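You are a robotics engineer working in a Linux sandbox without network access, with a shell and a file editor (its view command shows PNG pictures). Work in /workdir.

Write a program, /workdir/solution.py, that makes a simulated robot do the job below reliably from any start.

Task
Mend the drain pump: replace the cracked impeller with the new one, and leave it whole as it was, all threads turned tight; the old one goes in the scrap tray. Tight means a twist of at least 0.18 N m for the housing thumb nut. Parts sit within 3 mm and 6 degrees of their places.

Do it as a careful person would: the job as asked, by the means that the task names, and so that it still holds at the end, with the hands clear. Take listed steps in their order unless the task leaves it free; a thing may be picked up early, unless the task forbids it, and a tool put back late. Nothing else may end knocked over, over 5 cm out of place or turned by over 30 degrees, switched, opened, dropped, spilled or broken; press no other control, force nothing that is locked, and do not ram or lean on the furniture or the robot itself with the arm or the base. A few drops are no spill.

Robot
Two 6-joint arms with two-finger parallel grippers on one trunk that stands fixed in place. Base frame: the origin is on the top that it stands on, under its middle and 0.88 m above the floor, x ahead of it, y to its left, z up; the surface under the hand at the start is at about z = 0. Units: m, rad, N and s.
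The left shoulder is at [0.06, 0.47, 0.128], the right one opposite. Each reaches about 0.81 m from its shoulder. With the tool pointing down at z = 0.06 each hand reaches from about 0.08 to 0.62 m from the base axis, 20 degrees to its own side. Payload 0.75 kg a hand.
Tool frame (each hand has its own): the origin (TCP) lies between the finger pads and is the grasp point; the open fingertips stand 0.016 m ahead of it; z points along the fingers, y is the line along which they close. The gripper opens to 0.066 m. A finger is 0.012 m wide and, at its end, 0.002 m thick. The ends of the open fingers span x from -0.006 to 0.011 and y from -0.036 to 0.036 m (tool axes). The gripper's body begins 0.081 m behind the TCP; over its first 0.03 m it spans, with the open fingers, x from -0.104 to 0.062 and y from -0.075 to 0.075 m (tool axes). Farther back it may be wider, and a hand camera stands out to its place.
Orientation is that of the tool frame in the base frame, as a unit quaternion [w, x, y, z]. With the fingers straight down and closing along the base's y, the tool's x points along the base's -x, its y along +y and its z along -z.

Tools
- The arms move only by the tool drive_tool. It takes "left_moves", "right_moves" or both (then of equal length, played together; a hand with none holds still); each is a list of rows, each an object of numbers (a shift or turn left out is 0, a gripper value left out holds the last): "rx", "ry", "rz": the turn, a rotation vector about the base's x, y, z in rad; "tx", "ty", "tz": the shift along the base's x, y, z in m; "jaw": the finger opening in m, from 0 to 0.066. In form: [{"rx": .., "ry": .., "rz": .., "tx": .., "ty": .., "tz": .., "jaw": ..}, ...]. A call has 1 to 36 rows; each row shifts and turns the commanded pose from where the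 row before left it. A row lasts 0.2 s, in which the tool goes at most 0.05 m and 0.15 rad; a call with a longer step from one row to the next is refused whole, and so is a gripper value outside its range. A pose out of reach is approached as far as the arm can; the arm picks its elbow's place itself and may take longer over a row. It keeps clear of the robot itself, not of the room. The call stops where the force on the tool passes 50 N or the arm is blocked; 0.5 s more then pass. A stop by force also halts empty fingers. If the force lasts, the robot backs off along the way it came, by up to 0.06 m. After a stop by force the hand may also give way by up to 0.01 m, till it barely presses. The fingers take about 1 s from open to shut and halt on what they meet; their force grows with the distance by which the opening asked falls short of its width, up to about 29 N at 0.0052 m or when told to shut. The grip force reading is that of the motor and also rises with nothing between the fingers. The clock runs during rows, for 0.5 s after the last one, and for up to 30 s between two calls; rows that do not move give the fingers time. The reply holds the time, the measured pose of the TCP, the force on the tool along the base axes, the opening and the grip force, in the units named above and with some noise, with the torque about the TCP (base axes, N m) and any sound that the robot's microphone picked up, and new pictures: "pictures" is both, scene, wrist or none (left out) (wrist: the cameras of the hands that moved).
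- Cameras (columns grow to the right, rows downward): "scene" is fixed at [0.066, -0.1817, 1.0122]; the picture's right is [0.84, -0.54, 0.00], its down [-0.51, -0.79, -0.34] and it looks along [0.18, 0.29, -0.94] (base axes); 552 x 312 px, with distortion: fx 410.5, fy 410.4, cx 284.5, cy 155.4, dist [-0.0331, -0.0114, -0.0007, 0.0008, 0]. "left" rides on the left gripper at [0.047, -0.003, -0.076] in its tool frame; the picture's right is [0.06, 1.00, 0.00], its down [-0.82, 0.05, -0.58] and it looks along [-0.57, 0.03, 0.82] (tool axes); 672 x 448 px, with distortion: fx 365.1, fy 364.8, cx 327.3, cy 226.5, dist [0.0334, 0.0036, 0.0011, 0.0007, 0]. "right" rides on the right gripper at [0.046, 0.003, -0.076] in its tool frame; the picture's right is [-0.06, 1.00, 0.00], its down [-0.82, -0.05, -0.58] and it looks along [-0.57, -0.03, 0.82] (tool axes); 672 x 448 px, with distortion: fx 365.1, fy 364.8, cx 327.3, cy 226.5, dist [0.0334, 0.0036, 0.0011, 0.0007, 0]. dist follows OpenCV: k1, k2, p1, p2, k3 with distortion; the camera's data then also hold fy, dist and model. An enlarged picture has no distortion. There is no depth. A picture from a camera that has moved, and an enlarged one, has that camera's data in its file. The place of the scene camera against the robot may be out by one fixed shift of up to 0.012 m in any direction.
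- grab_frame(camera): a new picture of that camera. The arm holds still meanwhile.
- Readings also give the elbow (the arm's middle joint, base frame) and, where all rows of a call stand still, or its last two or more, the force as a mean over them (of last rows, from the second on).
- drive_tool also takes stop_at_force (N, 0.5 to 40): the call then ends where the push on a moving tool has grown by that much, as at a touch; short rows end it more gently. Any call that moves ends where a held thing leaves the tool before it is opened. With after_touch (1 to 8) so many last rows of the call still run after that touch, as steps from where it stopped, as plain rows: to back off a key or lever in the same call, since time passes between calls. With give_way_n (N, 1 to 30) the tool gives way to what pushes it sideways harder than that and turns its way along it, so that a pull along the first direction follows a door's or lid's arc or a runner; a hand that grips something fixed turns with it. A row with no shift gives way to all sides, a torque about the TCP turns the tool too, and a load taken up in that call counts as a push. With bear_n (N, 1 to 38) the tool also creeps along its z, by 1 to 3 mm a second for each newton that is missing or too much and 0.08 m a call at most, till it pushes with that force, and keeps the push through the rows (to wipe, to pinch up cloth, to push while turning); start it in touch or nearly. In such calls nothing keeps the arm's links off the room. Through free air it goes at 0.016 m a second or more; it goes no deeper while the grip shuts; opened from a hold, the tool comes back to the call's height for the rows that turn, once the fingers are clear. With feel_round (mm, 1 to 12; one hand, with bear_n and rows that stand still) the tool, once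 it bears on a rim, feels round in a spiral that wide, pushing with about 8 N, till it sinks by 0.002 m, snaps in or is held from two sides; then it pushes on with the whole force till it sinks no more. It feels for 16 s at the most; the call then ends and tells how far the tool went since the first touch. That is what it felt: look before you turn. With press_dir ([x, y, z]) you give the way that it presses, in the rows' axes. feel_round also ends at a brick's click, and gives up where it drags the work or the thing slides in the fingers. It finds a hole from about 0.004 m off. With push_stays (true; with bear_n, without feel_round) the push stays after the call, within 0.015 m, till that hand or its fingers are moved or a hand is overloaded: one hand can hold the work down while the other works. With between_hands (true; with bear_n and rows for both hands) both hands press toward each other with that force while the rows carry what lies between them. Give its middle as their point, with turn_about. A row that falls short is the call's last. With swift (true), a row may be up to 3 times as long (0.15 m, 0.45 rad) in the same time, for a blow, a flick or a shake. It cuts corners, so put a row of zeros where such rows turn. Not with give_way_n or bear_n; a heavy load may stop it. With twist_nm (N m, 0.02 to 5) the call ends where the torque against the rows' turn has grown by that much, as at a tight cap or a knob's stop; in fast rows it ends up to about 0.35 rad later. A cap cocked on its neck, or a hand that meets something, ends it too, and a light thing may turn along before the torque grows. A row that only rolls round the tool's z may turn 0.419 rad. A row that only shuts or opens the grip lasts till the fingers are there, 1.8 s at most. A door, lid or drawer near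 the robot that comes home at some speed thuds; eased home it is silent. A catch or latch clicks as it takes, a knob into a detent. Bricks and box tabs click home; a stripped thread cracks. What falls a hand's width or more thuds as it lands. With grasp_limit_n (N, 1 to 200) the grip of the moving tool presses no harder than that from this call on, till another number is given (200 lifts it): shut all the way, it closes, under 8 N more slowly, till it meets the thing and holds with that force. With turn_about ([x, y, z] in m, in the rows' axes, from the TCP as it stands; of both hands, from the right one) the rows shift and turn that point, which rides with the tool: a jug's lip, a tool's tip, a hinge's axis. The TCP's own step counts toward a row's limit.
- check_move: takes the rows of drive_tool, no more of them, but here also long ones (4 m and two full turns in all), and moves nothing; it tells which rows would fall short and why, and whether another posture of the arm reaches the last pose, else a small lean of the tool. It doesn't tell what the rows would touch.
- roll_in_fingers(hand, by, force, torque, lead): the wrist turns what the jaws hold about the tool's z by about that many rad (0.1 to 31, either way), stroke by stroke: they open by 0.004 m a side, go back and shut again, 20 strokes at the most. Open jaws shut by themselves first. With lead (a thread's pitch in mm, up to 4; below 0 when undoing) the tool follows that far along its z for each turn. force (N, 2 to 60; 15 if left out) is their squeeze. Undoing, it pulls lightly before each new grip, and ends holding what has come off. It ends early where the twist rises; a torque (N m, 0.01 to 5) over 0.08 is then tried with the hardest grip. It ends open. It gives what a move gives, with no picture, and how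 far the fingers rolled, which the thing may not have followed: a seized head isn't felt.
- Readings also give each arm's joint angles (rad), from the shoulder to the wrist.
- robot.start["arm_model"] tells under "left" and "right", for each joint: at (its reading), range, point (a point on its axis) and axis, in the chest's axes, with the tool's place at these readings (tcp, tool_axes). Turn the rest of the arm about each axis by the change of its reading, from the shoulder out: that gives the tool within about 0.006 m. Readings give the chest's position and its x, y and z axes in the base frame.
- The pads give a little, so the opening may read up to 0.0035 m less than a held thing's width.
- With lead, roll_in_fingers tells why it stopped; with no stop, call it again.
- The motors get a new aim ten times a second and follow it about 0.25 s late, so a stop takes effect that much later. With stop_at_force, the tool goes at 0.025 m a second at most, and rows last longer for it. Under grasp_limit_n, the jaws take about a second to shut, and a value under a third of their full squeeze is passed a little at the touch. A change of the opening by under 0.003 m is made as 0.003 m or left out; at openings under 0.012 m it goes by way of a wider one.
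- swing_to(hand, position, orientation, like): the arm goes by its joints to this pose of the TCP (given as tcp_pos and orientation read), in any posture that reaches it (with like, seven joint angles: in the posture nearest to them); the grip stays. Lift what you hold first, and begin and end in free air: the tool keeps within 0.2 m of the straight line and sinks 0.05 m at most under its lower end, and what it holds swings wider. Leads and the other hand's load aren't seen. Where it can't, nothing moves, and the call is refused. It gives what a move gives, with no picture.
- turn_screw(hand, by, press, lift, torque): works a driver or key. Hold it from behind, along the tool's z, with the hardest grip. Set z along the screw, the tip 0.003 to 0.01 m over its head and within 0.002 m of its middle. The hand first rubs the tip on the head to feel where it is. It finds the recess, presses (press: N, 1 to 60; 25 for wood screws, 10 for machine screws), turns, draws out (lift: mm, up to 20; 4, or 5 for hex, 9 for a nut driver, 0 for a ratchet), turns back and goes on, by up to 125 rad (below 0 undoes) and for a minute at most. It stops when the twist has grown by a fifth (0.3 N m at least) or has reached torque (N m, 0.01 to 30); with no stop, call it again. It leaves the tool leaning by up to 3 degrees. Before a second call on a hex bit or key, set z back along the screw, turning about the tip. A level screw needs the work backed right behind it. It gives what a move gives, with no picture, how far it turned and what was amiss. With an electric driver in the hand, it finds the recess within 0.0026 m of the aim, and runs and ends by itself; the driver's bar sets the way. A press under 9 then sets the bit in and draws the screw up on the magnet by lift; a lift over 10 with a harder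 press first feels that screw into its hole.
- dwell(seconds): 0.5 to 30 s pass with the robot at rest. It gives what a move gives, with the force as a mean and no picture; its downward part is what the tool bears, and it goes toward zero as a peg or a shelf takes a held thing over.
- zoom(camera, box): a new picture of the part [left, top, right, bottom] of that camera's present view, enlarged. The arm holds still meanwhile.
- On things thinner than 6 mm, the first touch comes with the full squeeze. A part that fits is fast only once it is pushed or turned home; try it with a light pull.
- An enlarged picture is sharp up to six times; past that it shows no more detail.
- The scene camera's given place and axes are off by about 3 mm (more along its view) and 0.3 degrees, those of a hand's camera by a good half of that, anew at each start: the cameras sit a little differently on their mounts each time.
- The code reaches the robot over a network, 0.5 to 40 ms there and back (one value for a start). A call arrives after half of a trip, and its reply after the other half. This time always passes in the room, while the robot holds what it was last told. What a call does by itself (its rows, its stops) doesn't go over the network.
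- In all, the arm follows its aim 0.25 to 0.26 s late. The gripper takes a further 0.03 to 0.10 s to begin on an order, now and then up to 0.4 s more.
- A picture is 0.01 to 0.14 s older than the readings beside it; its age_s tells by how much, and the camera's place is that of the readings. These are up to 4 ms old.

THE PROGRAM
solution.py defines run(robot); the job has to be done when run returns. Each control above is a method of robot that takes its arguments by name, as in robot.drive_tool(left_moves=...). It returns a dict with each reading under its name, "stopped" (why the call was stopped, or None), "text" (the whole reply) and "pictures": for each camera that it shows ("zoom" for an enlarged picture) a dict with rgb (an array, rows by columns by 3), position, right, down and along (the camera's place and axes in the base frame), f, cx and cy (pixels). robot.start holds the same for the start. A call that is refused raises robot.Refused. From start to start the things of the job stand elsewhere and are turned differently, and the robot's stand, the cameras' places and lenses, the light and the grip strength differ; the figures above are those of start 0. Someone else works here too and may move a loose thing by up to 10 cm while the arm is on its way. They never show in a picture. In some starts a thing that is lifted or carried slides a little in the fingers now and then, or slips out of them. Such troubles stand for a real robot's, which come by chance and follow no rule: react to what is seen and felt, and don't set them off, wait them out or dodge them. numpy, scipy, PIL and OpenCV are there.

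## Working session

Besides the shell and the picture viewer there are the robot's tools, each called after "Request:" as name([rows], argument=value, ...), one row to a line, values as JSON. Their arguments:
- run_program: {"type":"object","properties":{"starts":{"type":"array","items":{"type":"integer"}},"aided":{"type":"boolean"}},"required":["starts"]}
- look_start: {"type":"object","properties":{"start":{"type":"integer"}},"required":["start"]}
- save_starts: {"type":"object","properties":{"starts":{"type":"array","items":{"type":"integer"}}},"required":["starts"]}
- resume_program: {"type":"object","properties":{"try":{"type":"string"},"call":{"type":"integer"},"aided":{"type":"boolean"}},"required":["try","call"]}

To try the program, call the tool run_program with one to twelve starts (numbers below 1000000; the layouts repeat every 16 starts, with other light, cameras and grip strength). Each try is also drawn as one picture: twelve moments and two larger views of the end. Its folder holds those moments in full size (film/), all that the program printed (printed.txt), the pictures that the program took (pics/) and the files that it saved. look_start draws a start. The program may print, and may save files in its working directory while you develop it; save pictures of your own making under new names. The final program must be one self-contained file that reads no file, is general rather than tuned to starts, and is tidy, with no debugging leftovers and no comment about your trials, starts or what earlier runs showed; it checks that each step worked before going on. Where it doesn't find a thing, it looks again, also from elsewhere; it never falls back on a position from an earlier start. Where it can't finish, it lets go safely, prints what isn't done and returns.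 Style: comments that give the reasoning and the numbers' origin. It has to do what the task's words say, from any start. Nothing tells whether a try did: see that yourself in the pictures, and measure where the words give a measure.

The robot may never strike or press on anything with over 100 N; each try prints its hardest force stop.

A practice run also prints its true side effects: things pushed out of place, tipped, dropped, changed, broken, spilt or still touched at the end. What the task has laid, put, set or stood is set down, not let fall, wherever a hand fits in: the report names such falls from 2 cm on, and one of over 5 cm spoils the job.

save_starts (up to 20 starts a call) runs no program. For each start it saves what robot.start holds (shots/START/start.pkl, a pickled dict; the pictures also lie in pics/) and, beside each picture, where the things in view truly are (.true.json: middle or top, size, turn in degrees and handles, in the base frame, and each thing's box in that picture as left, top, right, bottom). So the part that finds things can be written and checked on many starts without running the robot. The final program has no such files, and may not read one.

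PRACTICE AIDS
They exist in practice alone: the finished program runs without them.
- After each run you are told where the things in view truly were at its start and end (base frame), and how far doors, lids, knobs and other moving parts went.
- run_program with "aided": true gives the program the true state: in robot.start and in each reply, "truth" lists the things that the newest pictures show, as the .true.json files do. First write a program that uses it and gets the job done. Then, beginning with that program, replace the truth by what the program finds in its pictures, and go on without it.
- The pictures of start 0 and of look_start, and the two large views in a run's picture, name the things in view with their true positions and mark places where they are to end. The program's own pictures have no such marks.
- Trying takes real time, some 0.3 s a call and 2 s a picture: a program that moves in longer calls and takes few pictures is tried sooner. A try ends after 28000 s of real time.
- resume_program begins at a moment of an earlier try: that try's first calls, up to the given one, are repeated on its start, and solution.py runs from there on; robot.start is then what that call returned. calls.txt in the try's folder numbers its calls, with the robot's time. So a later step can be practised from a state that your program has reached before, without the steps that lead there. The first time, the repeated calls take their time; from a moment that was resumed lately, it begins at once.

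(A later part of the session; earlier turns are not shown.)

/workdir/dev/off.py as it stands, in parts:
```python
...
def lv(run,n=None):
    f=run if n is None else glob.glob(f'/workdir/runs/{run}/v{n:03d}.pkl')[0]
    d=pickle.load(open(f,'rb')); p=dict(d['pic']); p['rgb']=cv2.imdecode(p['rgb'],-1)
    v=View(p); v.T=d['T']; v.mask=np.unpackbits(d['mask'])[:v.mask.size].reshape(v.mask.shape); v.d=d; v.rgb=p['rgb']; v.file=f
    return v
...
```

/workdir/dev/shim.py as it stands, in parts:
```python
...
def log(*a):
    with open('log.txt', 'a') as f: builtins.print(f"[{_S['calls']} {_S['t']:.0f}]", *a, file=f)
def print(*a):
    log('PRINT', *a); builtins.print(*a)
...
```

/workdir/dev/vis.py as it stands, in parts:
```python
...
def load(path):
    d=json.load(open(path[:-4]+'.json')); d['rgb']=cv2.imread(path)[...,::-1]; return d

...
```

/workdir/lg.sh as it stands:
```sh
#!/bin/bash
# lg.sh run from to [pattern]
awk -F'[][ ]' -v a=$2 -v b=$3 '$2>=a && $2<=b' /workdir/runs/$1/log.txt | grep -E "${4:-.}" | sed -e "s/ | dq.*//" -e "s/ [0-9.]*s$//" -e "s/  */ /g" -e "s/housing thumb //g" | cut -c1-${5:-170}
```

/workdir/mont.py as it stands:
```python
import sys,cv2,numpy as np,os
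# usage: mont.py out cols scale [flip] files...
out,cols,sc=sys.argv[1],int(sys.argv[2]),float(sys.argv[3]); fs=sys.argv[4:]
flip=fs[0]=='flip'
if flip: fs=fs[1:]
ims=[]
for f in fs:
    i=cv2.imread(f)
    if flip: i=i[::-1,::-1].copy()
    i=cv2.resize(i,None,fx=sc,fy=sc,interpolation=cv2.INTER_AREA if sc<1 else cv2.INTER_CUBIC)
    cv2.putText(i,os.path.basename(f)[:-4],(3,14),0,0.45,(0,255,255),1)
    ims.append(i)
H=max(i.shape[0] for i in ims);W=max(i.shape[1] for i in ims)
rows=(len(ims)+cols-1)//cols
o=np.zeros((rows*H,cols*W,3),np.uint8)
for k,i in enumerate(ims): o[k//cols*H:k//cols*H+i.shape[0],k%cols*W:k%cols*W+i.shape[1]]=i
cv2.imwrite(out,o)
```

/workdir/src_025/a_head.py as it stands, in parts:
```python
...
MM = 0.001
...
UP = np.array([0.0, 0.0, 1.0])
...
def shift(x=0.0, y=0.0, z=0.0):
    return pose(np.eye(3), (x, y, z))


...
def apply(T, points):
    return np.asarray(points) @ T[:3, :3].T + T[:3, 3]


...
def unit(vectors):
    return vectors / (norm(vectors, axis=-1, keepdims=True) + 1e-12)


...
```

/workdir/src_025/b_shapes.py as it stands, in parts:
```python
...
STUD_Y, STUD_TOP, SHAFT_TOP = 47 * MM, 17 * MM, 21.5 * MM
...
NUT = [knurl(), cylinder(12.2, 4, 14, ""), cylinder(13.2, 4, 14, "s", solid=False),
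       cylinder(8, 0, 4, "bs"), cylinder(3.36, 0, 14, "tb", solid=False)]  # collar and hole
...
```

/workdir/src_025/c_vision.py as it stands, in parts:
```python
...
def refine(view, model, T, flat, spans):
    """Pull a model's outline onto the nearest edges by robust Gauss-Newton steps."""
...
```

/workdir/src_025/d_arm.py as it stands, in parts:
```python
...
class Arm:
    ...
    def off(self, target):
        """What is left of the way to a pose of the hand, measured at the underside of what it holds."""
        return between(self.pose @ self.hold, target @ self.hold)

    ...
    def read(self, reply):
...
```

View /tmp/m.png

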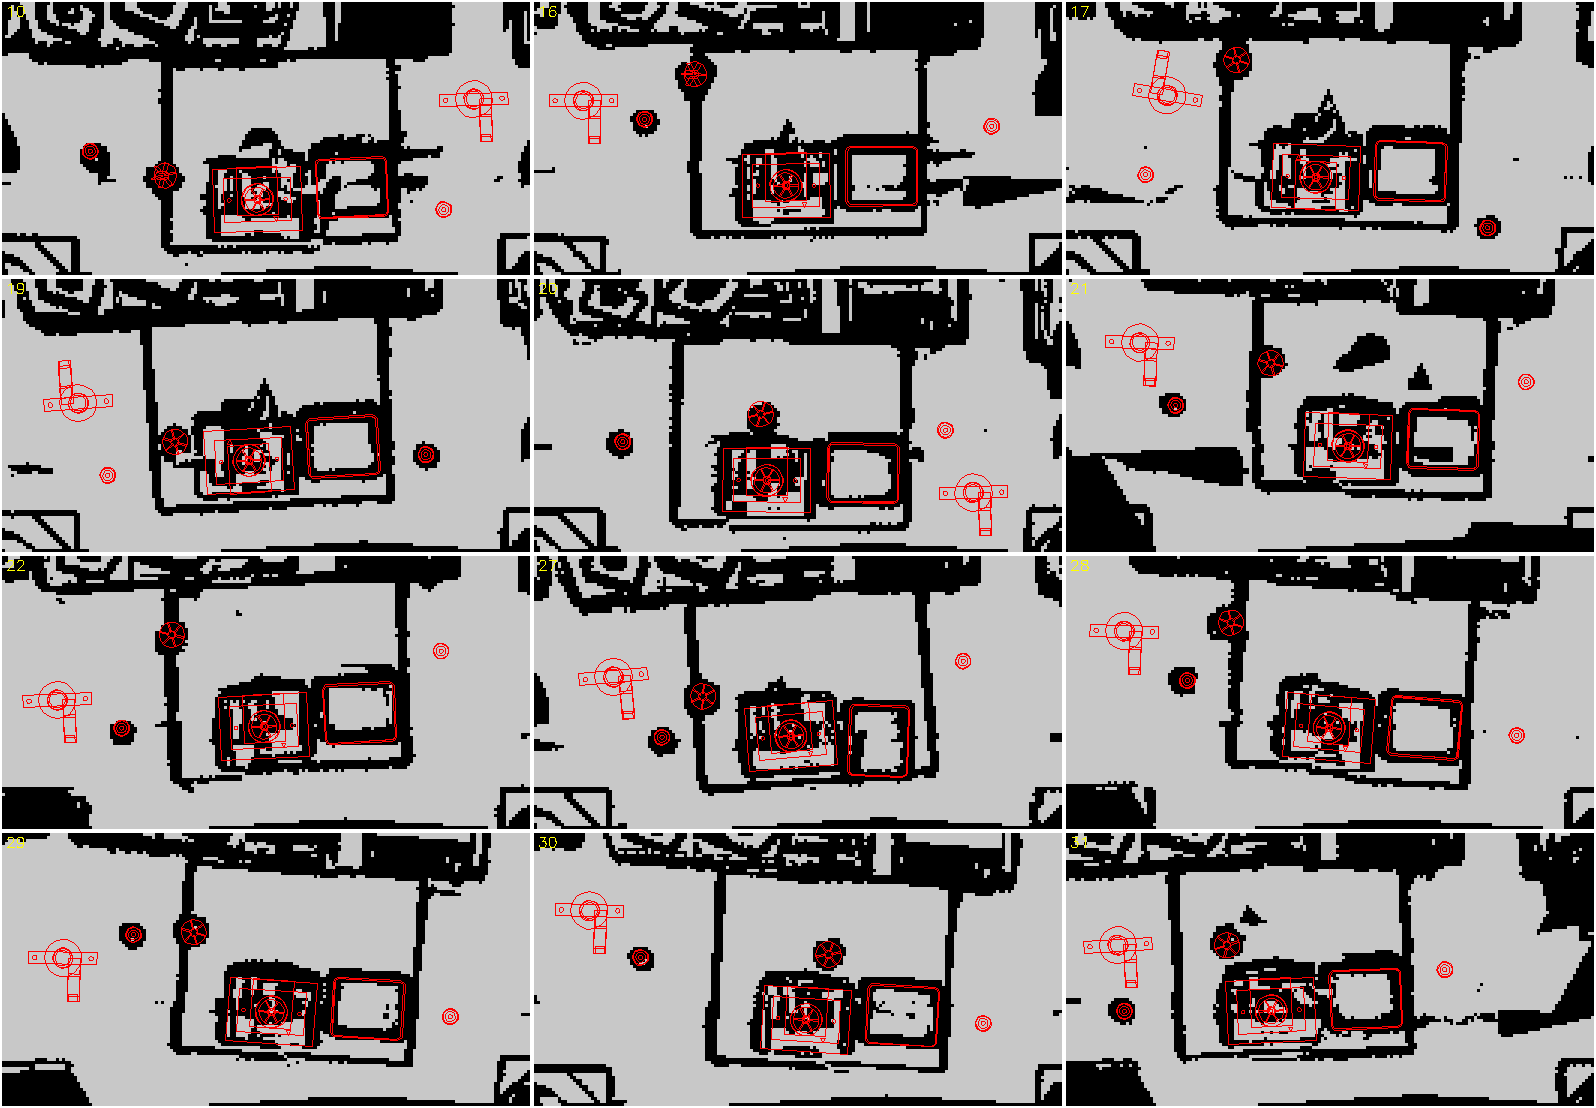

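View /tmp/m2.png

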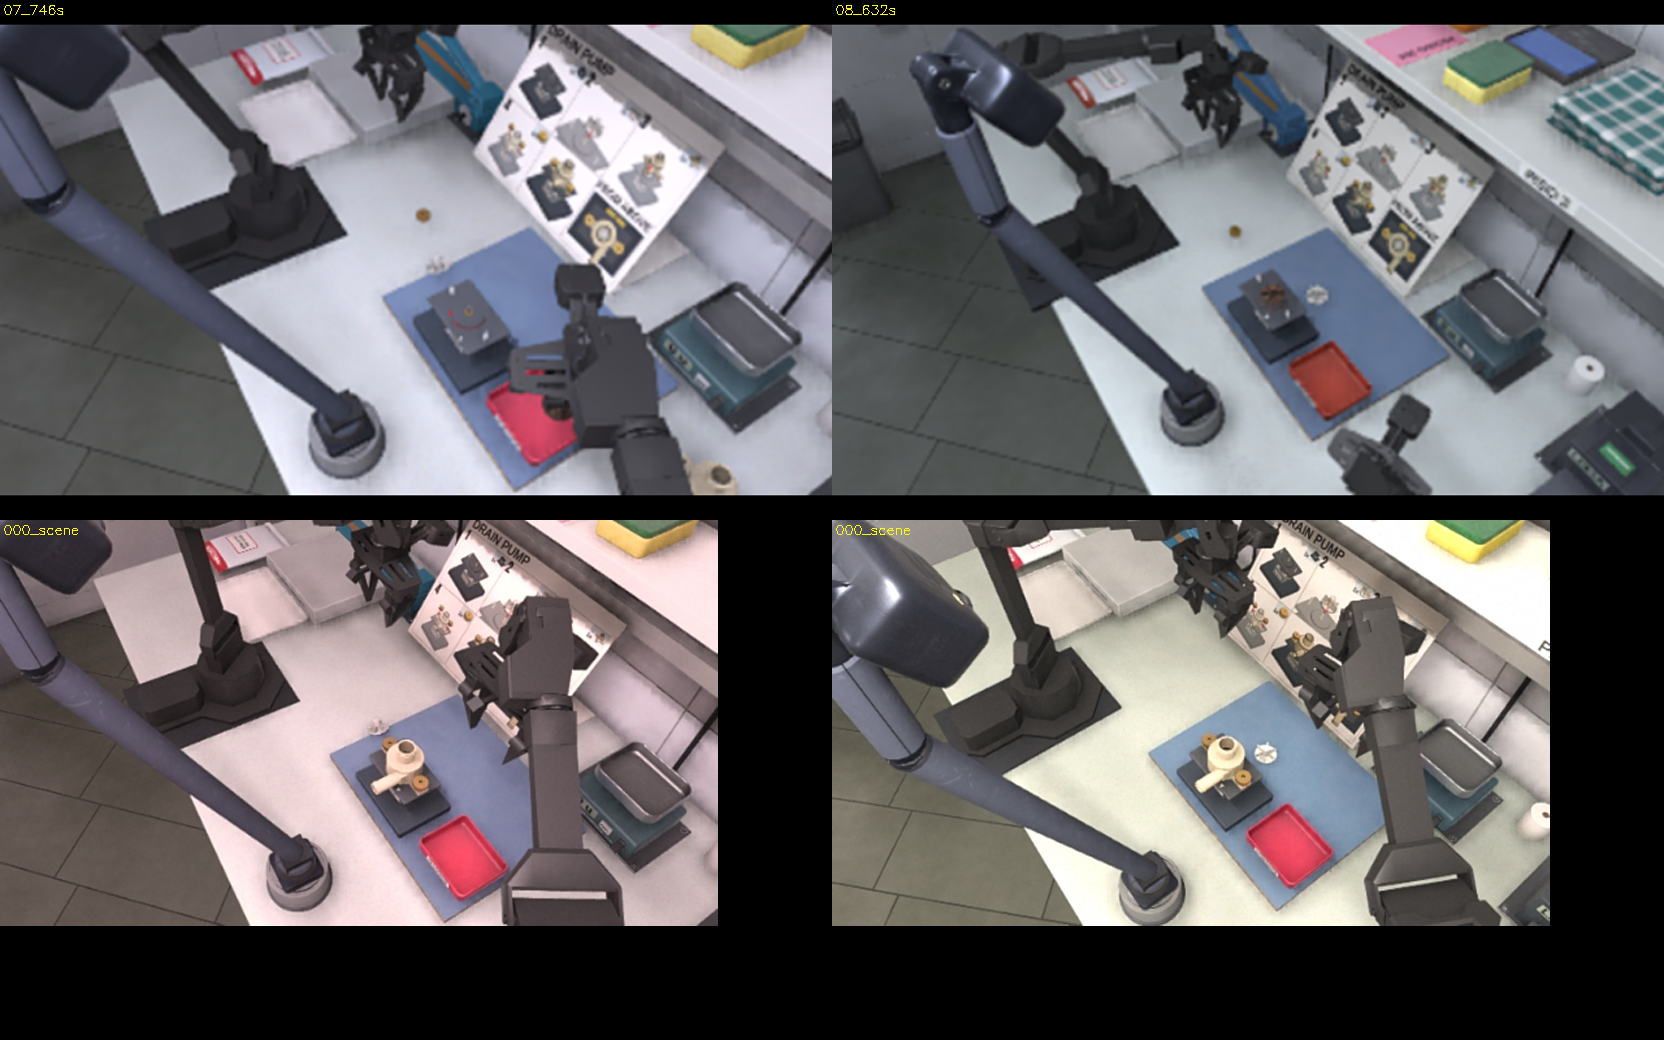

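```bash
cd /workdir && for s in 16 17 19 21 22 27 28 29 30 31; do echo == $s; ./lg.sh 025_start$s 0 5000 "PRINT|STOPP|heard" 150 ; done; grep -l "slipped" runs/0[12]*/log.txt
```

```text
== 16
[330 654] ## heard: pop
[441 772] ## heard: snap
[508 839] PRINT Setback: the left thumb nut is not where it was.
[689 1140] PRINT The left thumb nut is down to 0.7 mm and took 0.27 N m.
[1234 1708] PRINT Setback: the right thumb nut does not get tight.
[1514 1936] ## STOPPED stopped in row 1 (right hand): the held thing left the tool; the commanded pose is now the measured one
[1515 1937] PRINT Setback: a stop (stopped in row 1 (right hand): the held thing left the tool; the commanded pose is now the measured one).
[1663 2059] ## STOPPED stopped in row 1 (right hand): the held thing left the tool; the commanded pose is now the measured one
[1664 2060] PRINT Setback: a stop (stopped in row 1 (right hand): the held thing left the tool; the commanded pose is now the measured one).
[1951 2295] PRINT The right thumb nut is down to -0.1 mm and took 0.32 N m.
[1959 2306] PRINT The pump is mended.
== 17
[153 316] ## STOPPED stopped in row 3 (right hand): the held thing left the tool; the commanded pose is now the measured one
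[154 318] PRINT Setback: the left thumb nut slipped out.
[354 687] ## heard: pop
[461 791] ## heard: snap
[488 823] ## STOPPED stopped in row 5 (left hand): the held thing left the tool; the commanded pose is now the measured one
[489 824] PRINT Setback: the housing slipped out.
[692 1140] PRINT The left thumb nut is down to 0.1 mm and took 0.32 N m.
[944 1503] PRINT The right thumb nut is down to 0.8 mm and took 0.33 N m.
[953 1517] PRINT The pump is mended.
== 19
[86 154] PRINT Setback: the left thumb nut does not come loose.
[394 811] ## heard: pop
[524 940] ## heard: snap
[723 1292] PRINT The left thumb nut is down to -0.3 mm and took 0.40 N m.
[867 1577] PRINT The right thumb nut is down to 0.8 mm and took 0.36 N m.
[876 1591] PRINT The pump is mended.
== 21
[309 630] ## heard: pop
[381 708] ## heard: snap
[975 1353] PRINT Setback: the left thumb nut does not get tight.
[1428 1720] PRINT Setback: the left thumb nut does not get tight.
[1740 1987] PRINT The left thumb nut is down to 0.3 mm and took 0.37 N m.
[1973 2301] PRINT The right thumb nut is down to 0.1 mm and took 0.34 N m.
[1981 2311] PRINT The pump is mended.
== 22
[303 635] ## heard: pop
[413 744] ## heard: snap
[592 1025] PRINT The left thumb nut is down to 0.5 mm and took 0.33 N m.
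[656 1124] PRINT Setback: the right thumb nut does not run down its thread.
[731 1265] PRINT The right thumb nut is down to 0.1 mm and took 0.32 N m.
[739 1276] PRINT The pump is mended.
== 27
[329 707] ## heard: pop
[418 798] ## heard: snap
[602 1091] PRINT The left thumb nut is down to -0.0 mm and took 0.40 N m.
[765 1389] PRINT The right thumb nut is down to 1.0 mm and took 0.45 N m.
[773 1400] PRINT The pump is mended.
== 28
[295 625] ## heard: pop
[390 721] ## heard: snap
[401 733] PRINT Setback: the housing is not where it was.
[600 1064] PRINT The left thumb nut is down to 0.7 mm and took 0.53 N m.
[728 1297] PRINT The right thumb nut is down to 0.2 mm and took 0.51 N m.
[736 1308] PRINT The pump is mended.
== 29
[293 689] ## heard: pop
[375 778] ## heard: snap
[573 1083] PRINT The left thumb nut is down to -0.4 mm and took 0.38 N m.
[711 1368] PRINT The right thumb nut is down to 1.1 mm and took 0.37 N m.
[719 1378] PRINT The pump is mended.
== 30
[310 688] ## heard: pop
[495 853] ## heard: snap
[679 1145] PRINT The left thumb nut is down to 0.3 mm and took 0.36 N m.
[815 1426] PRINT The right thumb nut is down to 0.5 mm and took 0.35 N m.
[823 1436] PRINT The pump is mended.
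== 31
[293 678] ## heard: pop
[369 759] ## heard: snap
[541 1040] PRINT The left thumb nut is down to 0.3 mm and took 0.36 N m.
[678 1297] PRINT The right thumb nut is down to 0.3 mm and took 0.33 N m.
[686 1308] PRINT The pump is mended.
runs/025_start10/log.txt
runs/025_start17/log.txt
```

```bash
cd /workdir && ./lg.sh 025_start10 196 216 . 150; echo; ./lg.sh 025_start22 618 700 "##|PRINT" 200
```

```text
[196 467] go r [ -1.6 1.2 -18. ] [-0.3 0.6 -0.4] -> [0.3 0.9 0.4] [ 0.2 -0.2 -0.1] F 1.6 w 0.0418
[197 467] fit v088 pump 0.89 [222.8 51.6 93.4] yaw 1.8 tilt 0.1 
[197 467] err r [-12.2 -3. 3.8] [ 5.2 -0.4 -0.4]
[198 467] fit v089 pump 0.87 [223.1 51.9 94.2] yaw 1.6 tilt 0.2 
[198 467] err r [-12.1 -2.9 2.9] [ 5.2 -0.3 -0.4]
[199 470] go r [ 0.3 0.7 -23.7] [ 0.3 -0.2 0.2] -> [0.1 0.6 0.6] [0.1 0.1 0.2] F 2.6 w 0.0418
[200 470] fit v090 pump 0.87 [222.6 52.1 92.3] yaw 1.9 tilt 0.3 
[200 470] err r [-12.2 -3.3 3.8] [ 5. -0.6 -0.8]
[201 472] ## grip right thumb nut 0.0236
[202 473] go r [0. 0. 6.] [0. 0. 0.] -> [1.2 0.2 5.4] [ 0.3 -0.4 0.1] F -21.5 w 0.0236
[203 475] go r [ 1.2 0.2 11.4] [ 0.3 -0.4 0.1] -> [2.7 0.6 7.3] [ 0.6 -0.6 -0.3] F -22.9 w 0.0236
[204 477] ## STOPPED stopped in row 7 (right hand): the held thing left the tool; the commanded pose is now the measured one
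[205 479] PRINT Setback: the right thumb nut slipped out.
[208 482] go r [ 0.4 -0.8 21.9] [-0.8 0.5 0.7] -> [-0.4 -0.8 4. ] [-0.1 0.1 0. ] F -2.6 w 0.0661
[209 482] fit v091 nut 0.97 [222. 3.3 104.9] yaw 3.3 tilt 0.2 
[210 484] go r [-2.7 -2.3 -1.4] [-0.1 0.1 0. ] -> [-0.1 1.2 1.9] [ 0.6 -0.1 0.1] F 3.2 w 0.0422
[211 484] fit v092 pump 0.79 [222.2 49.8 93.3] yaw -0.3 tilt 0.4 
[211 484] err r [-10.1 -0.9 4. ] [ 4.8 -0.3 1. ]
[212 485] go r [ -2.2 -1.2 -13.2] [ 0.9 0.1 -1.7] -> [-0. 1.1 1.3] [ 0.3 -0.1 0.1] F 1.9 w 0.0422
[213 485] fit v093 pump 0.82 [222.6 51.8 93.2] yaw 1.8 tilt 0.1 
[213 485] err r [-9.8 -0.9 4. ] [ 4.8 -0.3 0.8]
[214 485] fit v094 pump 0.80 [223. 51.8 93.3] yaw 1.5 tilt 0.1 
[214 485] err r [-9.8 -0.9 4. ] [ 4.8 -0.3 0.8]
[215 488] go r [ -0.3 1.1 -23.7] [ 0.3 -0.1 0.3] -> [-0. 0.2 4.4] [ 0.4 -0.1 0.2] F 2.6 w 0.0422
[216 488] fit v095 pump 0.75 [223.2 52.2 93.4] yaw 2.1 tilt 0.4 
[216 488] err r [-10.2 -1.3 3.9] [ 5.1 -0.3 0.2]

[618 1059] ## hold right thumb nut [ -3.3 -0.1 -21.5] yaw -109.3 tilt 0.6
[626 1068] ## lower True [-0.4 0.2 -1.9] [0.8 0.4 0.2] 8.2
[627 1068] ## hold right thumb nut [ -3.2 -0. -21.3] yaw -109.1 tilt 1.7
[646 1083] ## gap right thumb nut 3.24 [('nut', [0.271, 0.087, 0.101], -174.0, 0), ('nut', [0.276, -0.007, 0.107], -164.0, 0)]
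[652 1104] ## gap right thumb nut 5.13 [('nut', [0.271, 0.087, 0.101], -174.0, 0), ('nut', [0.276, -0.007, 0.106], -125.0, 0)]
[656 1124] ## gap right thumb nut 4.36 [('nut', [0.271, 0.087, 0.101], -174.0, 0), ('nut', [0.276, -0.007, 0.105], -69.0, 0)]
[656 1124] PRINT Setback: the right thumb nut does not run down its thread.
[671 1135] ## gap right thumb nut 4.51 [('nut', [0.271, 0.087, 0.101], -174.0, 0), ('nut', [0.276, -0.007, 0.105], -69.0, 0)]
[677 1156] ## gap right thumb nut 3.4 [('nut', [0.271, 0.087, 0.101], -174.0, 0), ('nut', [0.275, -0.007, 0.105], -18.0, 0)]
[685 1177] ## gap right thumb nut 2.67 [('nut', [0.271, 0.087, 0.101], -174.0, 0), ('nut', [0.275, -0.007, 0.104], 34.0, 0)]
[689 1198] ## gap right thumb nut 1.68 [('nut', [0.271, 0.087, 0.101], -174.0, 0), ('nut', [0.275, -0.007, 0.103], 78.0, 0)]
[695 1219] ## gap right thumb nut 0.77 [('nut', [0.271, 0.087, 0.101], -174.0, 0), ('nut', [0.275, -0.007, 0.102], 111.0, 0)]
[699 1238] ## gap right thumb nut 0.06 [('nut', [0.271, 0.087, 0.101], -174.0, 0), ('nut', [0.275, -0.007, 0.101], -169.0, 0)]
```

```bash
cd /workdir && ./lg.sh 025_start10 131 260 "## gap|PRINT" 200 | sed -e "s/('nut', \[0.3[^)]*),* *//"; echo; ./lg.sh 025_start22 640 652 "fit|err|gap" 100; ./lg.sh 025_start17 136 165 . 130
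```

```text
[152 337] ## gap right thumb nut 0.29 [('nut', [0.233, 0.006, 0.105], -88.0, 0)]
[162 362] ## gap right thumb nut 1.22 [('nut', [0.233, 0.006, 0.106], -135.0, 0)]
[168 384] ## gap right thumb nut 2.35 [('nut', [0.233, 0.006, 0.107], -178.0, 0)]
[176 407] ## gap right thumb nut 4.29 [('nut', [0.233, 0.006, 0.108], 125.0, 0)]
[180 428] ## gap right thumb nut 3.78 [('nut', [0.233, 0.006, 0.108], 74.0, 0)]
[186 450] ## gap right thumb nut 4.63 [('nut', [0.233, 0.006, 0.109], 15.0, 0)]
[205 479] PRINT Setback: the right thumb nut slipped out.
[224 492] ## gap right thumb nut 5.08 [('nut', [0.23, 0.005, 0.109], 17.0, 0)]
[230 516] ## gap right thumb nut 6.02 [('nut', [0.23, 0.005, 0.11], -22.0, 0)]
[236 538] ## gap right thumb nut 6.87 [('nut', [0.23, 0.005, 0.111], -67.0, 0)]
[242 561] ## gap right thumb nut 6.89 [('nut', [0.23, 0.005, 0.111], -110.0, 0)]
[246 583] ## gap right thumb nut 6.83 [('nut', [0.231, 0.005, 0.111], -158.0, 0)]

[640 1079] fit v236 pump 0.75 [267.9 40.6 87.8] yaw 2.7 tilt 0.2 
[640 1079] err r [-10.6 7. 1.8] [ 2.1 -2.7 1.3]
[641 1079] fit v237 pump 0.76 [268.1 40.5 88.1] yaw 2.8 tilt 0.1 
[641 1079] err r [-10.6 7. 1.8] [ 2.1 -2.7 1.3]
[643 1081] fit v238 pump 0.73 [268.2 40.4 88.5] yaw 2.7 tilt 0.2 
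[643 1081] err r [-10.6 7.1 1.4] [ 2.2 -2.6 1.4]
[645 1083] fit v239 pump 0.74 [268.3 40.8 88.5] yaw 2.8 tilt 0.3 
[645 1083] err r [-10.9 6.9 1.2] [ 2. -2.3 1.3]
[646 1083] fit v240 nut 0.91 [270.3 -8.1 98.3] yaw -17.0 tilt 0.6 
[646 1083] ## gap right thumb nut 3.24 [('nut', [0.271, 0.087, 0.101], -174.0, 0), ('nut', [0.276, -
[649 1103] fit v241 pump 0.69 [267.6 40.1 87.4] yaw 3.0 tilt 0.2 
[649 1103] err r [-10.6 7.2 1.7] [ 2. -2.6 1. ]
[651 1104] fit v242 pump 0.71 [268.1 40.5 88.1] yaw 2.5 tilt 0.0 
[651 1104] err r [-10.6 7.1 1.6] [ 2. -2.6 1.2]
[652 1104] fit v243 nut 0.95 [270.9 -6.2 100.2] yaw -17.5 tilt 0.4 
[652 1104] ## gap right thumb nut 5.13 [('nut', [0.271, 0.087, 0.101], -174.0, 0), ('nut', [0.276, -
[136 294] go r [ 1.9 1.1 -23.7] [0. 0.2 0.2] -> [1. 1.1 0.9] [ 0.1 -0. 0.2] F 2.8 w 0.042
[137 294] fit v078 pump 0.77 [260.8 61.2 84.9] yaw 178.3 tilt 0.4 
[137 294] err r [ 4.9 1.8 -1.7] [-0.1 0.6 1.6]
[138 295] go r [3, 4, 5] [1.5 1.3 0.6] [0. 0.4 0.2] -> [-0.1 -0. 0.3] [-0.4 0.9 0. ] F 0.5 w 0.042
[139 295] fit v079 pump 0.76 [260.4 60.7 85.4] yaw 178.2 tilt 0.0 
[139 295] err r [ 5.1 2.1 -1.8] [-0.1 0.6 1.7]
[140 297] ## grip left thumb nut 0.0238
[141 298] go r [0. 0. 6.] [0. 0. 0.] -> [ 0.1 0.2 -0. ] [ 0.2 -0. 0. ] F -2.8 w 0.0238
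[142 299] go r [0.1 0.2 6. ] [ 0.2 -0. 0. ] -> [ 1.3 0.3 -1.1] [ 0. -0.2 0. ] F -4.1 w 0.0238
[143 300] go r [1.3 0.3 4.9] [ 0. -0.2 0. ] -> [0.6 0.4 2.4] [ 0. 0. -0.] F -3.3 w 0.0238
[144 302] go r [0.6 0.4 8.4] [ 0. 0. -0.] -> [0.8 0.5 2.4] [ 0. 0. -0.] F -3.0 w 0.0238
[145 304] go r [0.8 0.5 8.4] [ 0. 0. -0.] -> [0.9 0.6 2.8] [ 0. 0. -0.] F -3.5 w 0.0238
[146 305] go r [ 0. 0. 45.1] [0. 0. 0.] -> [0.5 0.4 1.6] [ 0.2 -0.2 -0.1] F -4.7 w 0.0238
[147 308] go r [ -78.1 -243.6 1.6] [ -0.2 0.6 -20.1] -> [ 0.3 0. -2.1] [ 0.2 0.2 -0.1] F 0.6 w 0.0238
[148 310] go r [ 0.3 0. -149.8] [ 0.2 0.2 -0.1] -> [ 0.3 0.1 -0.7] [ 0.4 -0.3 0. ] F 1.7 w 0.0238
[149 312] go r [ 0.3 0.1 -3. ] [ 0.4 -0.3 0. ] -> [ 0. 0.1 -0.2] [ 0.3 -0.2 0. ] F 1.5 w 0.0238
[150 312] go r [ 0. 0.1 -3. ] [ 0.3 -0.2 0. ] -> [-0.5 -0.1 -0.6] [ 0.2 -0.1 -0.1] F 2.0 w 0.0238
[151 314] go r [-0.5 -0.1 -3. ] [ 0.2 -0.1 -0.1] -> [0.4 0.3 0. ] [ 0.2 -0.1 0. ] F 1.6 w 0.0238
[152 315] go r [ 0.4 0.3 -3. ] [ 0.2 -0.1 0. ] -> [ 0.1 -0.2 -0.4] [ 0.2 -0.1 0. ] F 2.5 w 0.0238
[153 316] ## STOPPED stopped in row 3 (right hand): the held thing left the tool; the commanded pose is now the measured one
[154 318] PRINT Setback: the left thumb nut slipped out.
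[157 321] go r [ 0. 0. 50.] [0. 0. 0.] -> [0.4 0.1 0.8] [ 0.2 -0. -0. ] F -4.1 w 0.0119
[158 323] go r [ 0. 0. 111.6] [0. 0. 0.] -> [1.5 1. 0.1] [ 0. 0. -0.1] F -3.7 w 0.0119
[159 326] go r [-16.7 -41.8 83. ] [ 0.4 -0.3 -68.3] -> [-0.2 -0.1 0.3] [ 0. -0.5 -0.1] F -2.4 w 0.0655
[161 326] fit v081 nut 0.98 [ 175.6 -225.9 -7.1] yaw -5.6 tilt 0.4 
[162 329] go r [-24.7 44. -76.3] [ 0. -0.5 -0.1] -> [1.2 0.1 0.6] [ 0.3 -0.5 -0.1] F 2.3 w 0.0655
[163 329] fit v082 nut 0.95 [ 176. -225.4 -8.3] yaw -5.7 tilt 0.4 
[163 329] ## found left thumb nut [ 176. -225.4 -8.3] yaw -5.7 tilt 0.4 [('nut', [0.26, 0.104, 0.103], -92.0, 0), ('nut', [0.173, 
[163 329] ## CHECKPOINT 2 take_off right thumb nut
[164 332] go r [ 135.7 -154. 37.2] [ 0.3 -0.5 -0.1] -> [-1.1 1.9 -0.5] [ 0.2 -0. -0.5] F -3.3 w 0.0655
[165 336] go l [ -12.2 -275.9 -43.9] [ -0.4 -0. -92.1] -> [-1.1 1.4 -2.6] [ 0.1 0.2 -0.5] F -3.0 w 0.0423
```

```bash
cd /workdir && cat > /tmp/gapset.py <<'E'
exec(open('/workdir/dev/off.py').read())
data=[]
for s in (10,16,17,19,20,21,22,27,28,29,30,31):
    run=f'025_start{s}'; L=open(f'/workdir/runs/{run}/log.txt').read().splitlines()
    for i,l in enumerate(L):
        m=re.match(r'\[(\d+) \d+\] ## CHECKPOINT (\d+)',l)
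        if m: st=pickle.load(open(f'/workdir/runs/{run}/state_{m[1]}.pkl','rb')); step=int(m[2])
        if '## gap' in l:
            fits=re.findall(r'fit v(\d+) (\w+)',' '.join(L[i-6:i]))
            nn=int([a for a,b in fits if b=='nut'][-1]); pn=int([a for a,b in fits if b=='pump'][-1])
            d=pickle.load(open(f'/workdir/runs/{run}/v{nn:03d}.pkl','rb')); dp=pickle.load(open(f'/workdir/runs/{run}/v{pn:03d}.pkl','rb'))
            P=st['parts']['pump']['pose']; side=1 if 'left' in l else -1
            seat=P@shift(0,side*STUD_Y,7*MM)
            tr=[t for t in d['truth'] if 'nut' in t['name']]; tr=min(tr,key=lambda t:norm(np.array(t['centre'][:2])-seat[:2,3]))
            data.append(dict(run=run,s=s,step=step,nn=nn,pn=pn,seat=seat,P=P,side=side,cam=d['T'],T=d['fitT'],score=d['score'],pscore=dp['score'],z=tr['centre'][2],yaw=tr['yaw'],fitted=d['fitted']))
pickle.dump(data,open('/tmp/gapset.pkl','wb'))
import itertools
for (s,step),g in itertools.groupby(data,key=lambda d:(d['s'],d['step'])):
    g=list(g)[:11]; A=[];B=[]
    for d in g:
        p=apply(inv(d['seat']),d['T'][:3,3]+9*MM*UP); e=apply(inv(d['seat']),d['cam'][:3,3]); r=p-e
        k=-(p[:2]@r[:2])/(r[:2]@r[:2]); A.append(p[2]/MM-9); B.append((p+k*r)[2]/MM-9)
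    z0=min(d['z'] for d in data if d['s']==s)
    print(s,step,'T',' '.join(f"{(d['z']-z0)*1e3:4.0f}" for d in g)); print('     A',' '.join(f'{a:4.1f}' for a in A)); print('     B',' '.join(f'{a:4.1f}' for a in B))
E
python3 /tmp/gapset.py | head -75
```

```text
10 1 T    0    1    2    3    3    4    5    6    6    6
     A -0.9  1.6  2.1  2.9  4.0  4.9  5.7  6.4  6.6  6.8
     B -3.6  1.1  1.5  2.5  3.3  4.2  5.5  5.4  5.5  5.0
10 2 T    0    1    2    3    3    4    4    5    6    6    6
     A  0.3  1.2  2.3  4.3  3.8  4.6  5.1  6.0  6.9  6.9  6.8
     B  0.0  0.7  1.8  3.9  4.0  4.2  4.9  5.4  6.6  6.5  6.5
10 7 T    6    5    5    4    3    3    2    1    1    0    0
     A  6.8  6.1  5.5  4.6  3.9  3.2  2.6  2.0  1.4  0.7  0.7
     B  7.3  5.2  4.6  4.0  3.3  2.5  2.1  0.4  0.7  0.0 -0.3
16 1 T    0    1    2    2    3    4    5    6    6    6
     A  0.4  1.3  2.1  2.9  3.9  4.8  5.6  6.4  6.5  6.4
     B  0.0  0.6  1.5  2.3  3.6  4.3  4.9  6.4  5.8  6.0
16 2 T    0    1    1    2    3    4    5    6    6    6
     A  0.8  1.7  2.0  3.2  3.8  4.6  5.5  6.3  6.5  5.9
     B  0.1  2.2  1.4  2.2  4.5  5.1  3.8  5.7  6.3  5.4
16 7 T    6    5    4    3    2    2    1    0    0    0    0
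     A  7.0  6.0  5.1  4.3  3.5  2.7  1.7  0.9  0.9  0.9  0.8
     B  6.8  5.6  4.5  3.0  3.0  2.3  1.7  0.6 -0.8  0.3  0.7
16 8 T    6    5    4    3    3    2    1    0    0    0    0
     A  6.0  5.0  4.1  3.3  2.5  2.1  0.8  0.2  0.4  0.1 -0.2
     B  5.0  4.4  3.3  2.8  1.9  1.1  0.2 -0.9 -0.5  1.1 -0.7
17 1 T    0    1    2    3    3    4    5    6    6
     A  0.4  1.3  2.1  3.0  3.8  4.7  5.8  6.3  6.3
     B -0.2 -0.8  1.4  2.4  4.0  4.2  5.5  5.4  5.5
17 2 T    0    1    2    3    3    4    5    6    6    6
     A  0.1  1.2  1.8  2.7  3.8  4.6  5.6  6.4  6.2  6.2
     B -0.1  0.7  1.3  2.3  3.3  4.3  5.5  5.8  5.2  5.4
17 7 T    6    5    4    3    2    2    1    0    0    0    0
     A  7.3  5.3  4.4  3.1  2.6  1.8  0.8  0.1  0.1  0.1  0.1
     B  7.1  4.7  3.8  2.1  2.1  1.2  0.2 -0.4 -0.5 -2.1 -0.7
17 8 T    6    5    4    3    2    2    1    0    0    0    0
     A  6.7  5.9  4.9  3.8  2.9  2.1  1.2  1.0  0.5  0.7  0.5
     B  6.5  5.2  4.2  4.0  2.7  1.9  0.9  0.5  0.2  0.1  0.2
19 1 T    0    1    2    2    2    3    4    4    5    6    6
     A  2.8  0.7  1.6  1.7  2.3  3.1  3.8  4.3  5.2  5.9  6.3
     B  0.6  0.4  1.0  1.1  1.9  2.5  2.9  3.5  4.7  5.4  6.5
19 2 T    0    1    2    3    4    4    5    6    6    6
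     A  0.3  1.0  1.9  3.0  3.7  4.7  5.6  6.3  6.4  6.5
     B -0.2  0.5  1.4  2.3  3.2  4.1  4.7  5.3  6.1  5.1
19 7 T    6    6    5    4    3    3    2    1    1    0    0
     A  6.4  5.6  4.8  4.0  3.4  2.7  1.6  1.1  0.4 -0.3 -0.2
     B  5.6  5.1  4.3  3.6  2.8  2.1  1.2  0.5 -0.2  0.6 -0.7
19 8 T    6    5    4    4    3    2    1    0    0    0    0
     A  6.8  6.0  5.3  4.1  3.5  2.5  1.7  0.9  1.1  0.7  0.7
     B  7.1  5.9  4.7  3.4  5.7  2.5  1.7  0.7 -0.1  0.5  0.0
20 1 T    0    0    1    2    3    4    5    6    6    6
     A -0.5  1.3  2.1  3.0  3.8  4.7  5.6  6.5  6.4  6.5
     B -0.5  0.6  1.5  3.3  3.2  4.0  4.9  5.3  6.2  5.0
20 2 T    0    0    1    2    3    4    5    6    6
     A  0.6  1.1  2.2  2.8  3.9  5.4  5.5  6.3  5.9
     B -0.2 -0.5  0.7  2.3  3.0  5.3  5.1  4.9  5.6
21 1 T    0    1    1    2    3    4    5    6    6    6
     A  0.4  1.2  2.0  2.9  3.8  4.7  5.6  6.3  6.4  6.4
     B -0.2  0.5  1.4  2.4  3.2  4.1  4.8  4.8  5.4  5.4
21 2 T    0    1    1    2    3    4    5    6    6    6
     A  0.1  1.1  1.9  2.8  3.7  4.5  5.2  6.2  6.4  6.4
     B -0.2  1.2 -0.0  2.5  5.5  3.0  4.8  4.9  6.5  6.4
21 7 T    6    5    4    3    2    1    1    0    0    0    0
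     A  6.5  5.8  4.9  3.9  3.2  2.4  1.6  0.6  0.6  0.7  0.7
     B  6.5  5.5  4.5  3.6  2.8  1.8  1.1  2.0  0.4  0.2  0.3
21 8 T    6    5    4    3    2    1    0    0    0    0    0
     A  6.1  5.2  4.1  3.3  2.4  1.5  0.6  0.2  0.5  0.2  0.1
     B  5.5  4.6  3.7  3.3  3.6  1.8 -0.0 -0.3  0.5 -0.6 -0.5
22 1 T    0    1    2    3    4    4    5    6    6    6
     A  0.3  1.2  2.0  3.0  3.8  4.7  5.6  6.4  6.4  6.4
     B -0.6  0.6  0.6  2.3  3.1  4.0  4.9  5.5  4.6  5.2
22 2 T    0    1    2    3    4    4    5    6    6    6
     A  0.6  0.8  2.2  3.0  3.9  4.6  5.3  6.2  6.4  6.3
     B -0.1  0.2  1.6  2.4  3.3  4.1  3.7  6.7  6.5  5.5
22 7 T    6    5    4    4    3    2    1    0    0    0
     A  6.6  5.6  4.9  3.9  3.2  2.3  1.4  0.3  0.6  0.5
     B  7.2  5.0  4.5  3.4  2.5  1.4  1.4 -0.4 -0.1 -0.1
22 8 T    6    5    4    4    4    3    2    1    0    0    0
     A  3.2  5.1  4.4  4.5  3.4  2.7  1.7  0.8  0.1 -0.0  0.1
     B -0.2  5.6  3.8  4.1  3.0  2.1  3.0  0.3 -0.0 -0.3 -0.2
```

```bash
cd /workdir && cat > /tmp/g2.py <<'E'
exec(open('/workdir/dev/off.py').read())
data=pickle.load(open('/tmp/gapset.pkl','rb'))
bad=[]
for d in data:
    z0=min(e['z'] for e in data if e['s']==d['s'])
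    a=(d['T'][2,3]-d['seat'][2,3])/MM; d['err']=a-(d['z']-z0)*1e3
err=np.array([d['err'] for d in data]); print(len(err),np.median(err),np.percentile(err,[1,5,95,99]))
ims=[]
for d in data:
    if abs(d['err']-0.4)>1.15:
        v=lv(d['run'],d['nn']); T=d['T']; r=unit(T[:3,3]-v.T[:3,3])
        res=[refine(v,NUT,shift(*r*k*MM)@T,False,(6,4,3,2,2)) for k in (-4,-2,0,2,4)]
        print(d['run'],d['nn'],d['pn'],round(d['err'],1),round(d['score'],2),round(d['pscore'],2),[(round(s,2),round((U[2,3]-T[2,3])/MM,1)) for s,U in res])
        ims+= [f"runs/{d['run']}/v{d['pn']:03d}.jpg",f"runs/{d['run']}/v{d['nn']:03d}.jpg"]
print(' '.join(ims))
E
python3 /tmp/g2.py | sed 's/np.float64//g'
```

```text
587 0.35862478950757204 [-1.2   -0.357  1.049  1.418]
025_start10 26 25 -0.9 0.92 0.7 [((0.92), (-0.0)), ((0.91), (-0.0)), ((0.91), (-0.0)), ((0.92), (-0.0)), ((0.92), (0.0))]
025_start16 412 411 -1.6 0.95 0.72 [((0.95), (0.0)), ((0.95), (0.0)), ((0.95), (0.0)), ((0.95), (0.0)), ((0.95), (-0.0))]
025_start16 466 465 -1.7 0.9 0.71 [((0.9), (-0.0)), ((0.9), (-0.0)), ((0.9), (-0.0)), ((0.9), (-0.0)), ((0.9), (-0.0))]
025_start19 49 48 2.8 0.94 0.7 [((0.95), (-0.0)), ((0.94), (-0.0)), ((0.94), (0.0)), ((0.94), (0.0)), ((0.94), (-0.0))]
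025_start22 240 239 -2.8 0.91 0.74 [((0.9), (0.0)), ((0.9), (-0.0)), ((0.9), (0.0)), ((0.9), (-0.0)), ((0.9), (0.0))]
025_start27 64 63 -2.5 0.98 0.79 [((0.98), (0.0)), ((0.98), (-0.0)), ((0.98), (0.0)), ((0.98), (0.0)), ((0.98), (0.0))]
025_start27 206 205 -0.9 0.95 0.74 [((0.95), (-0.0)), ((0.95), (-0.0)), ((0.95), (-0.0)), ((0.95), (-0.0)), ((0.95), (-0.0))]
025_start27 209 208 -0.8 0.96 0.75 [((0.96), (0.0)), ((0.96), (-0.0)), ((0.96), (-0.0)), ((0.96), (0.0)), ((0.96), (-0.0))]
025_start27 212 211 -0.8 0.96 0.72 [((0.96), (0.0)), ((0.96), (0.0)), ((0.96), (-0.0)), ((0.96), (-0.0)), ((0.96), (0.0))]
025_start27 272 271 2.1 0.92 0.73 [((0.92), (0.0)), ((0.92), (-0.0)), ((0.92), (0.0)), ((0.92), (0.0)), ((0.92), (0.0))]
025_start28 254 253 1.7 0.95 0.71 [((0.95), (-0.0)), ((0.95), (-0.0)), ((0.95), (0.0)), ((0.95), (0.0)), ((0.95), (0.0))]
025_start29 182 181 -1.2 0.94 0.73 [((0.94), (0.0)), ((0.94), (-0.0)), ((0.94), (0.0)), ((0.94), (0.0)), ((0.94), (-0.0))]
025_start29 185 184 -1.0 0.95 0.74 [((0.95), (-0.0)), ((0.95), (0.0)), ((0.95), (0.0)), ((0.95), (-0.0)), ((0.95), (-0.0))]
025_start29 188 187 -0.8 0.96 0.72 [((0.96), (0.0)), ((0.96), (-0.0)), ((0.96), (-0.0)), ((0.96), (-0.0)), ((0.96), (-0.0))]
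025_start30 229 228 1.9 0.96 0.75 [((0.95), (0.0)), ((0.96), (-0.0)), ((0.95), (-0.0)), ((0.95), (0.0)), ((0.96), (-0.0))]
025_start31 58 57 -1.9 0.93 0.85 [((0.93), (0.0)), ((0.93), (0.0)), ((0.93), (0.0)), ((0.93), (0.0)), ((0.93), (0.0))]
025_start31 185 184 -1.4 0.94 0.82 [((0.93), (0.0)), ((0.93), (0.0)), ((0.93), (0.0)), ((0.93), (0.0)), ((0.93), (0.0))]
runs/025_start10/v025.jpg runs/025_start10/v026.jpg runs/025_start16/v411.jpg runs/025_start16/v412.jpg runs/025_start16/v465.jpg runs/025_start16/v466.jpg runs/025_start19/v048.jpg runs/025_start19/v049.jpg runs/025_start22/v239.jpg runs/025_start22/v240.jpg runs/025_start27/v063.jpg runs/025_start27/v064.jpg runs/025_start27/v205.jpg runs/025_start27/v206.jpg runs/025_start27/v208.jpg runs/025_start27/v209.jpg runs/025_start27/v211.jpg runs/025_start27/v212.jpg runs/025_start27/v271.jpg runs/025_start27/v272.jpg runs/025_start28/v253.jpg runs/025_start28/v254.jpg runs/025_start29/v181.jpg runs/025_start29/v182.jpg runs/025_start29/v184.jpg runs/025_start29/v185.jpg runs/025_start29/v187.jpg runs/025_start29/v188.jpg runs/025_start30/v228.jpg runs/025_start30/v229.jpg runs/025_start31/v057.jpg runs/025_start31/v058.jpg runs/025_start31/v184.jpg runs/025_start31/v185.jpg
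```

```bash
cd /workdir && python3 mont.py /tmp/m.png 2 0.9 runs/025_start19/v048.jpg runs/025_start19/v049.jpg runs/025_start22/v239.jpg runs/025_start22/v240.jpg runs/025_start27/v063.jpg runs/025_start27/v064.jpg; grep -E "v06[0-6]" -A1 runs/025_start27/log.txt | cut -c1-110 | grep -v "^--"; python3 - <<'E'
import pickle
for s,n in ((19,49),(22,240),(22,243),(27,64),(27,272),(27,60)):
    d=pickle.load(open(f'/workdir/runs/025_start{s}/v{n:03d}.pkl','rb')); print({k:v for k,v in d['pic'].items() if k in('f','cx','cy','age_s','fy')})
E
```

```text
[142 339]   fit v060 pump 0.80 [252.5  49.3  84.4] yaw 4.7 tilt 0.2  0.2s
[142 339]    err r [-6.8 -1.5 -1.1] [0.1 0.1 0.2]
[144 340]   fit v061 pump 0.79 [252.   49.4  85.4] yaw 4.7 tilt 0.1  0.2s
[144 340]    err r [-6.5 -1.6 -1.6] [-0.   0.2  0.2]
[145 340]   fit v062 pump 0.80 [252.3  49.3  85. ] yaw 4.7 tilt 0.0  0.2s
[145 340]    err r [-6.6 -1.6 -1.8] [-0.   0.2  0.2]
[147 342]   fit v063 pump 0.79 [252.6  49.3  84.8] yaw 4.6 tilt 0.1  0.2s
[147 342]    err r [-6.8 -1.7 -1.8] [0.  0.3 0.2]
[148 342]   fit v064 nut 0.98 [255.6   0.9  89.4] yaw 2.1 tilt 0.9  0.0s
[148 342] ## gap right thumb nut -2.46 [('housing thumb nut', [0.254, 0.268, -0.002], -85.0, 0), ('housing thu
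[151 364]   fit v065 pump 0.79 [252.1  48.9  84.3] yaw 4.7 tilt 0.1  0.2s
[151 364]    err r [-6.7 -1.4 -1.3] [-0.   0.2  0.2]
[153 365]   fit v066 pump 0.83 [252.2  49.4  84.8] yaw 4.8 tilt 0.1  0.2s
[153 365]    err r [-6.6 -1.6 -1.3] [0.  0.1 0.2]
{'f': 925.8, 'cx': 343.2, 'cy': 350.1, 'age_s': 0.03}
{'f': 871.7, 'cx': 324.0, 'cy': 339.2, 'age_s': 0.029}
{'f': 891.1, 'cx': 324.9, 'cy': 358.7, 'age_s': 0.042}
{'f': 927.1, 'cx': 328.1, 'cy': 385.7, 'age_s': 0.045}
{'f': 872.4, 'cx': 320.4, 'cy': 365.4, 'age_s': 0.044}
{'f': 365.1, 'cx': 327.3, 'cy': 226.5, 'fy': 364.8, 'age_s': 0.02}
```

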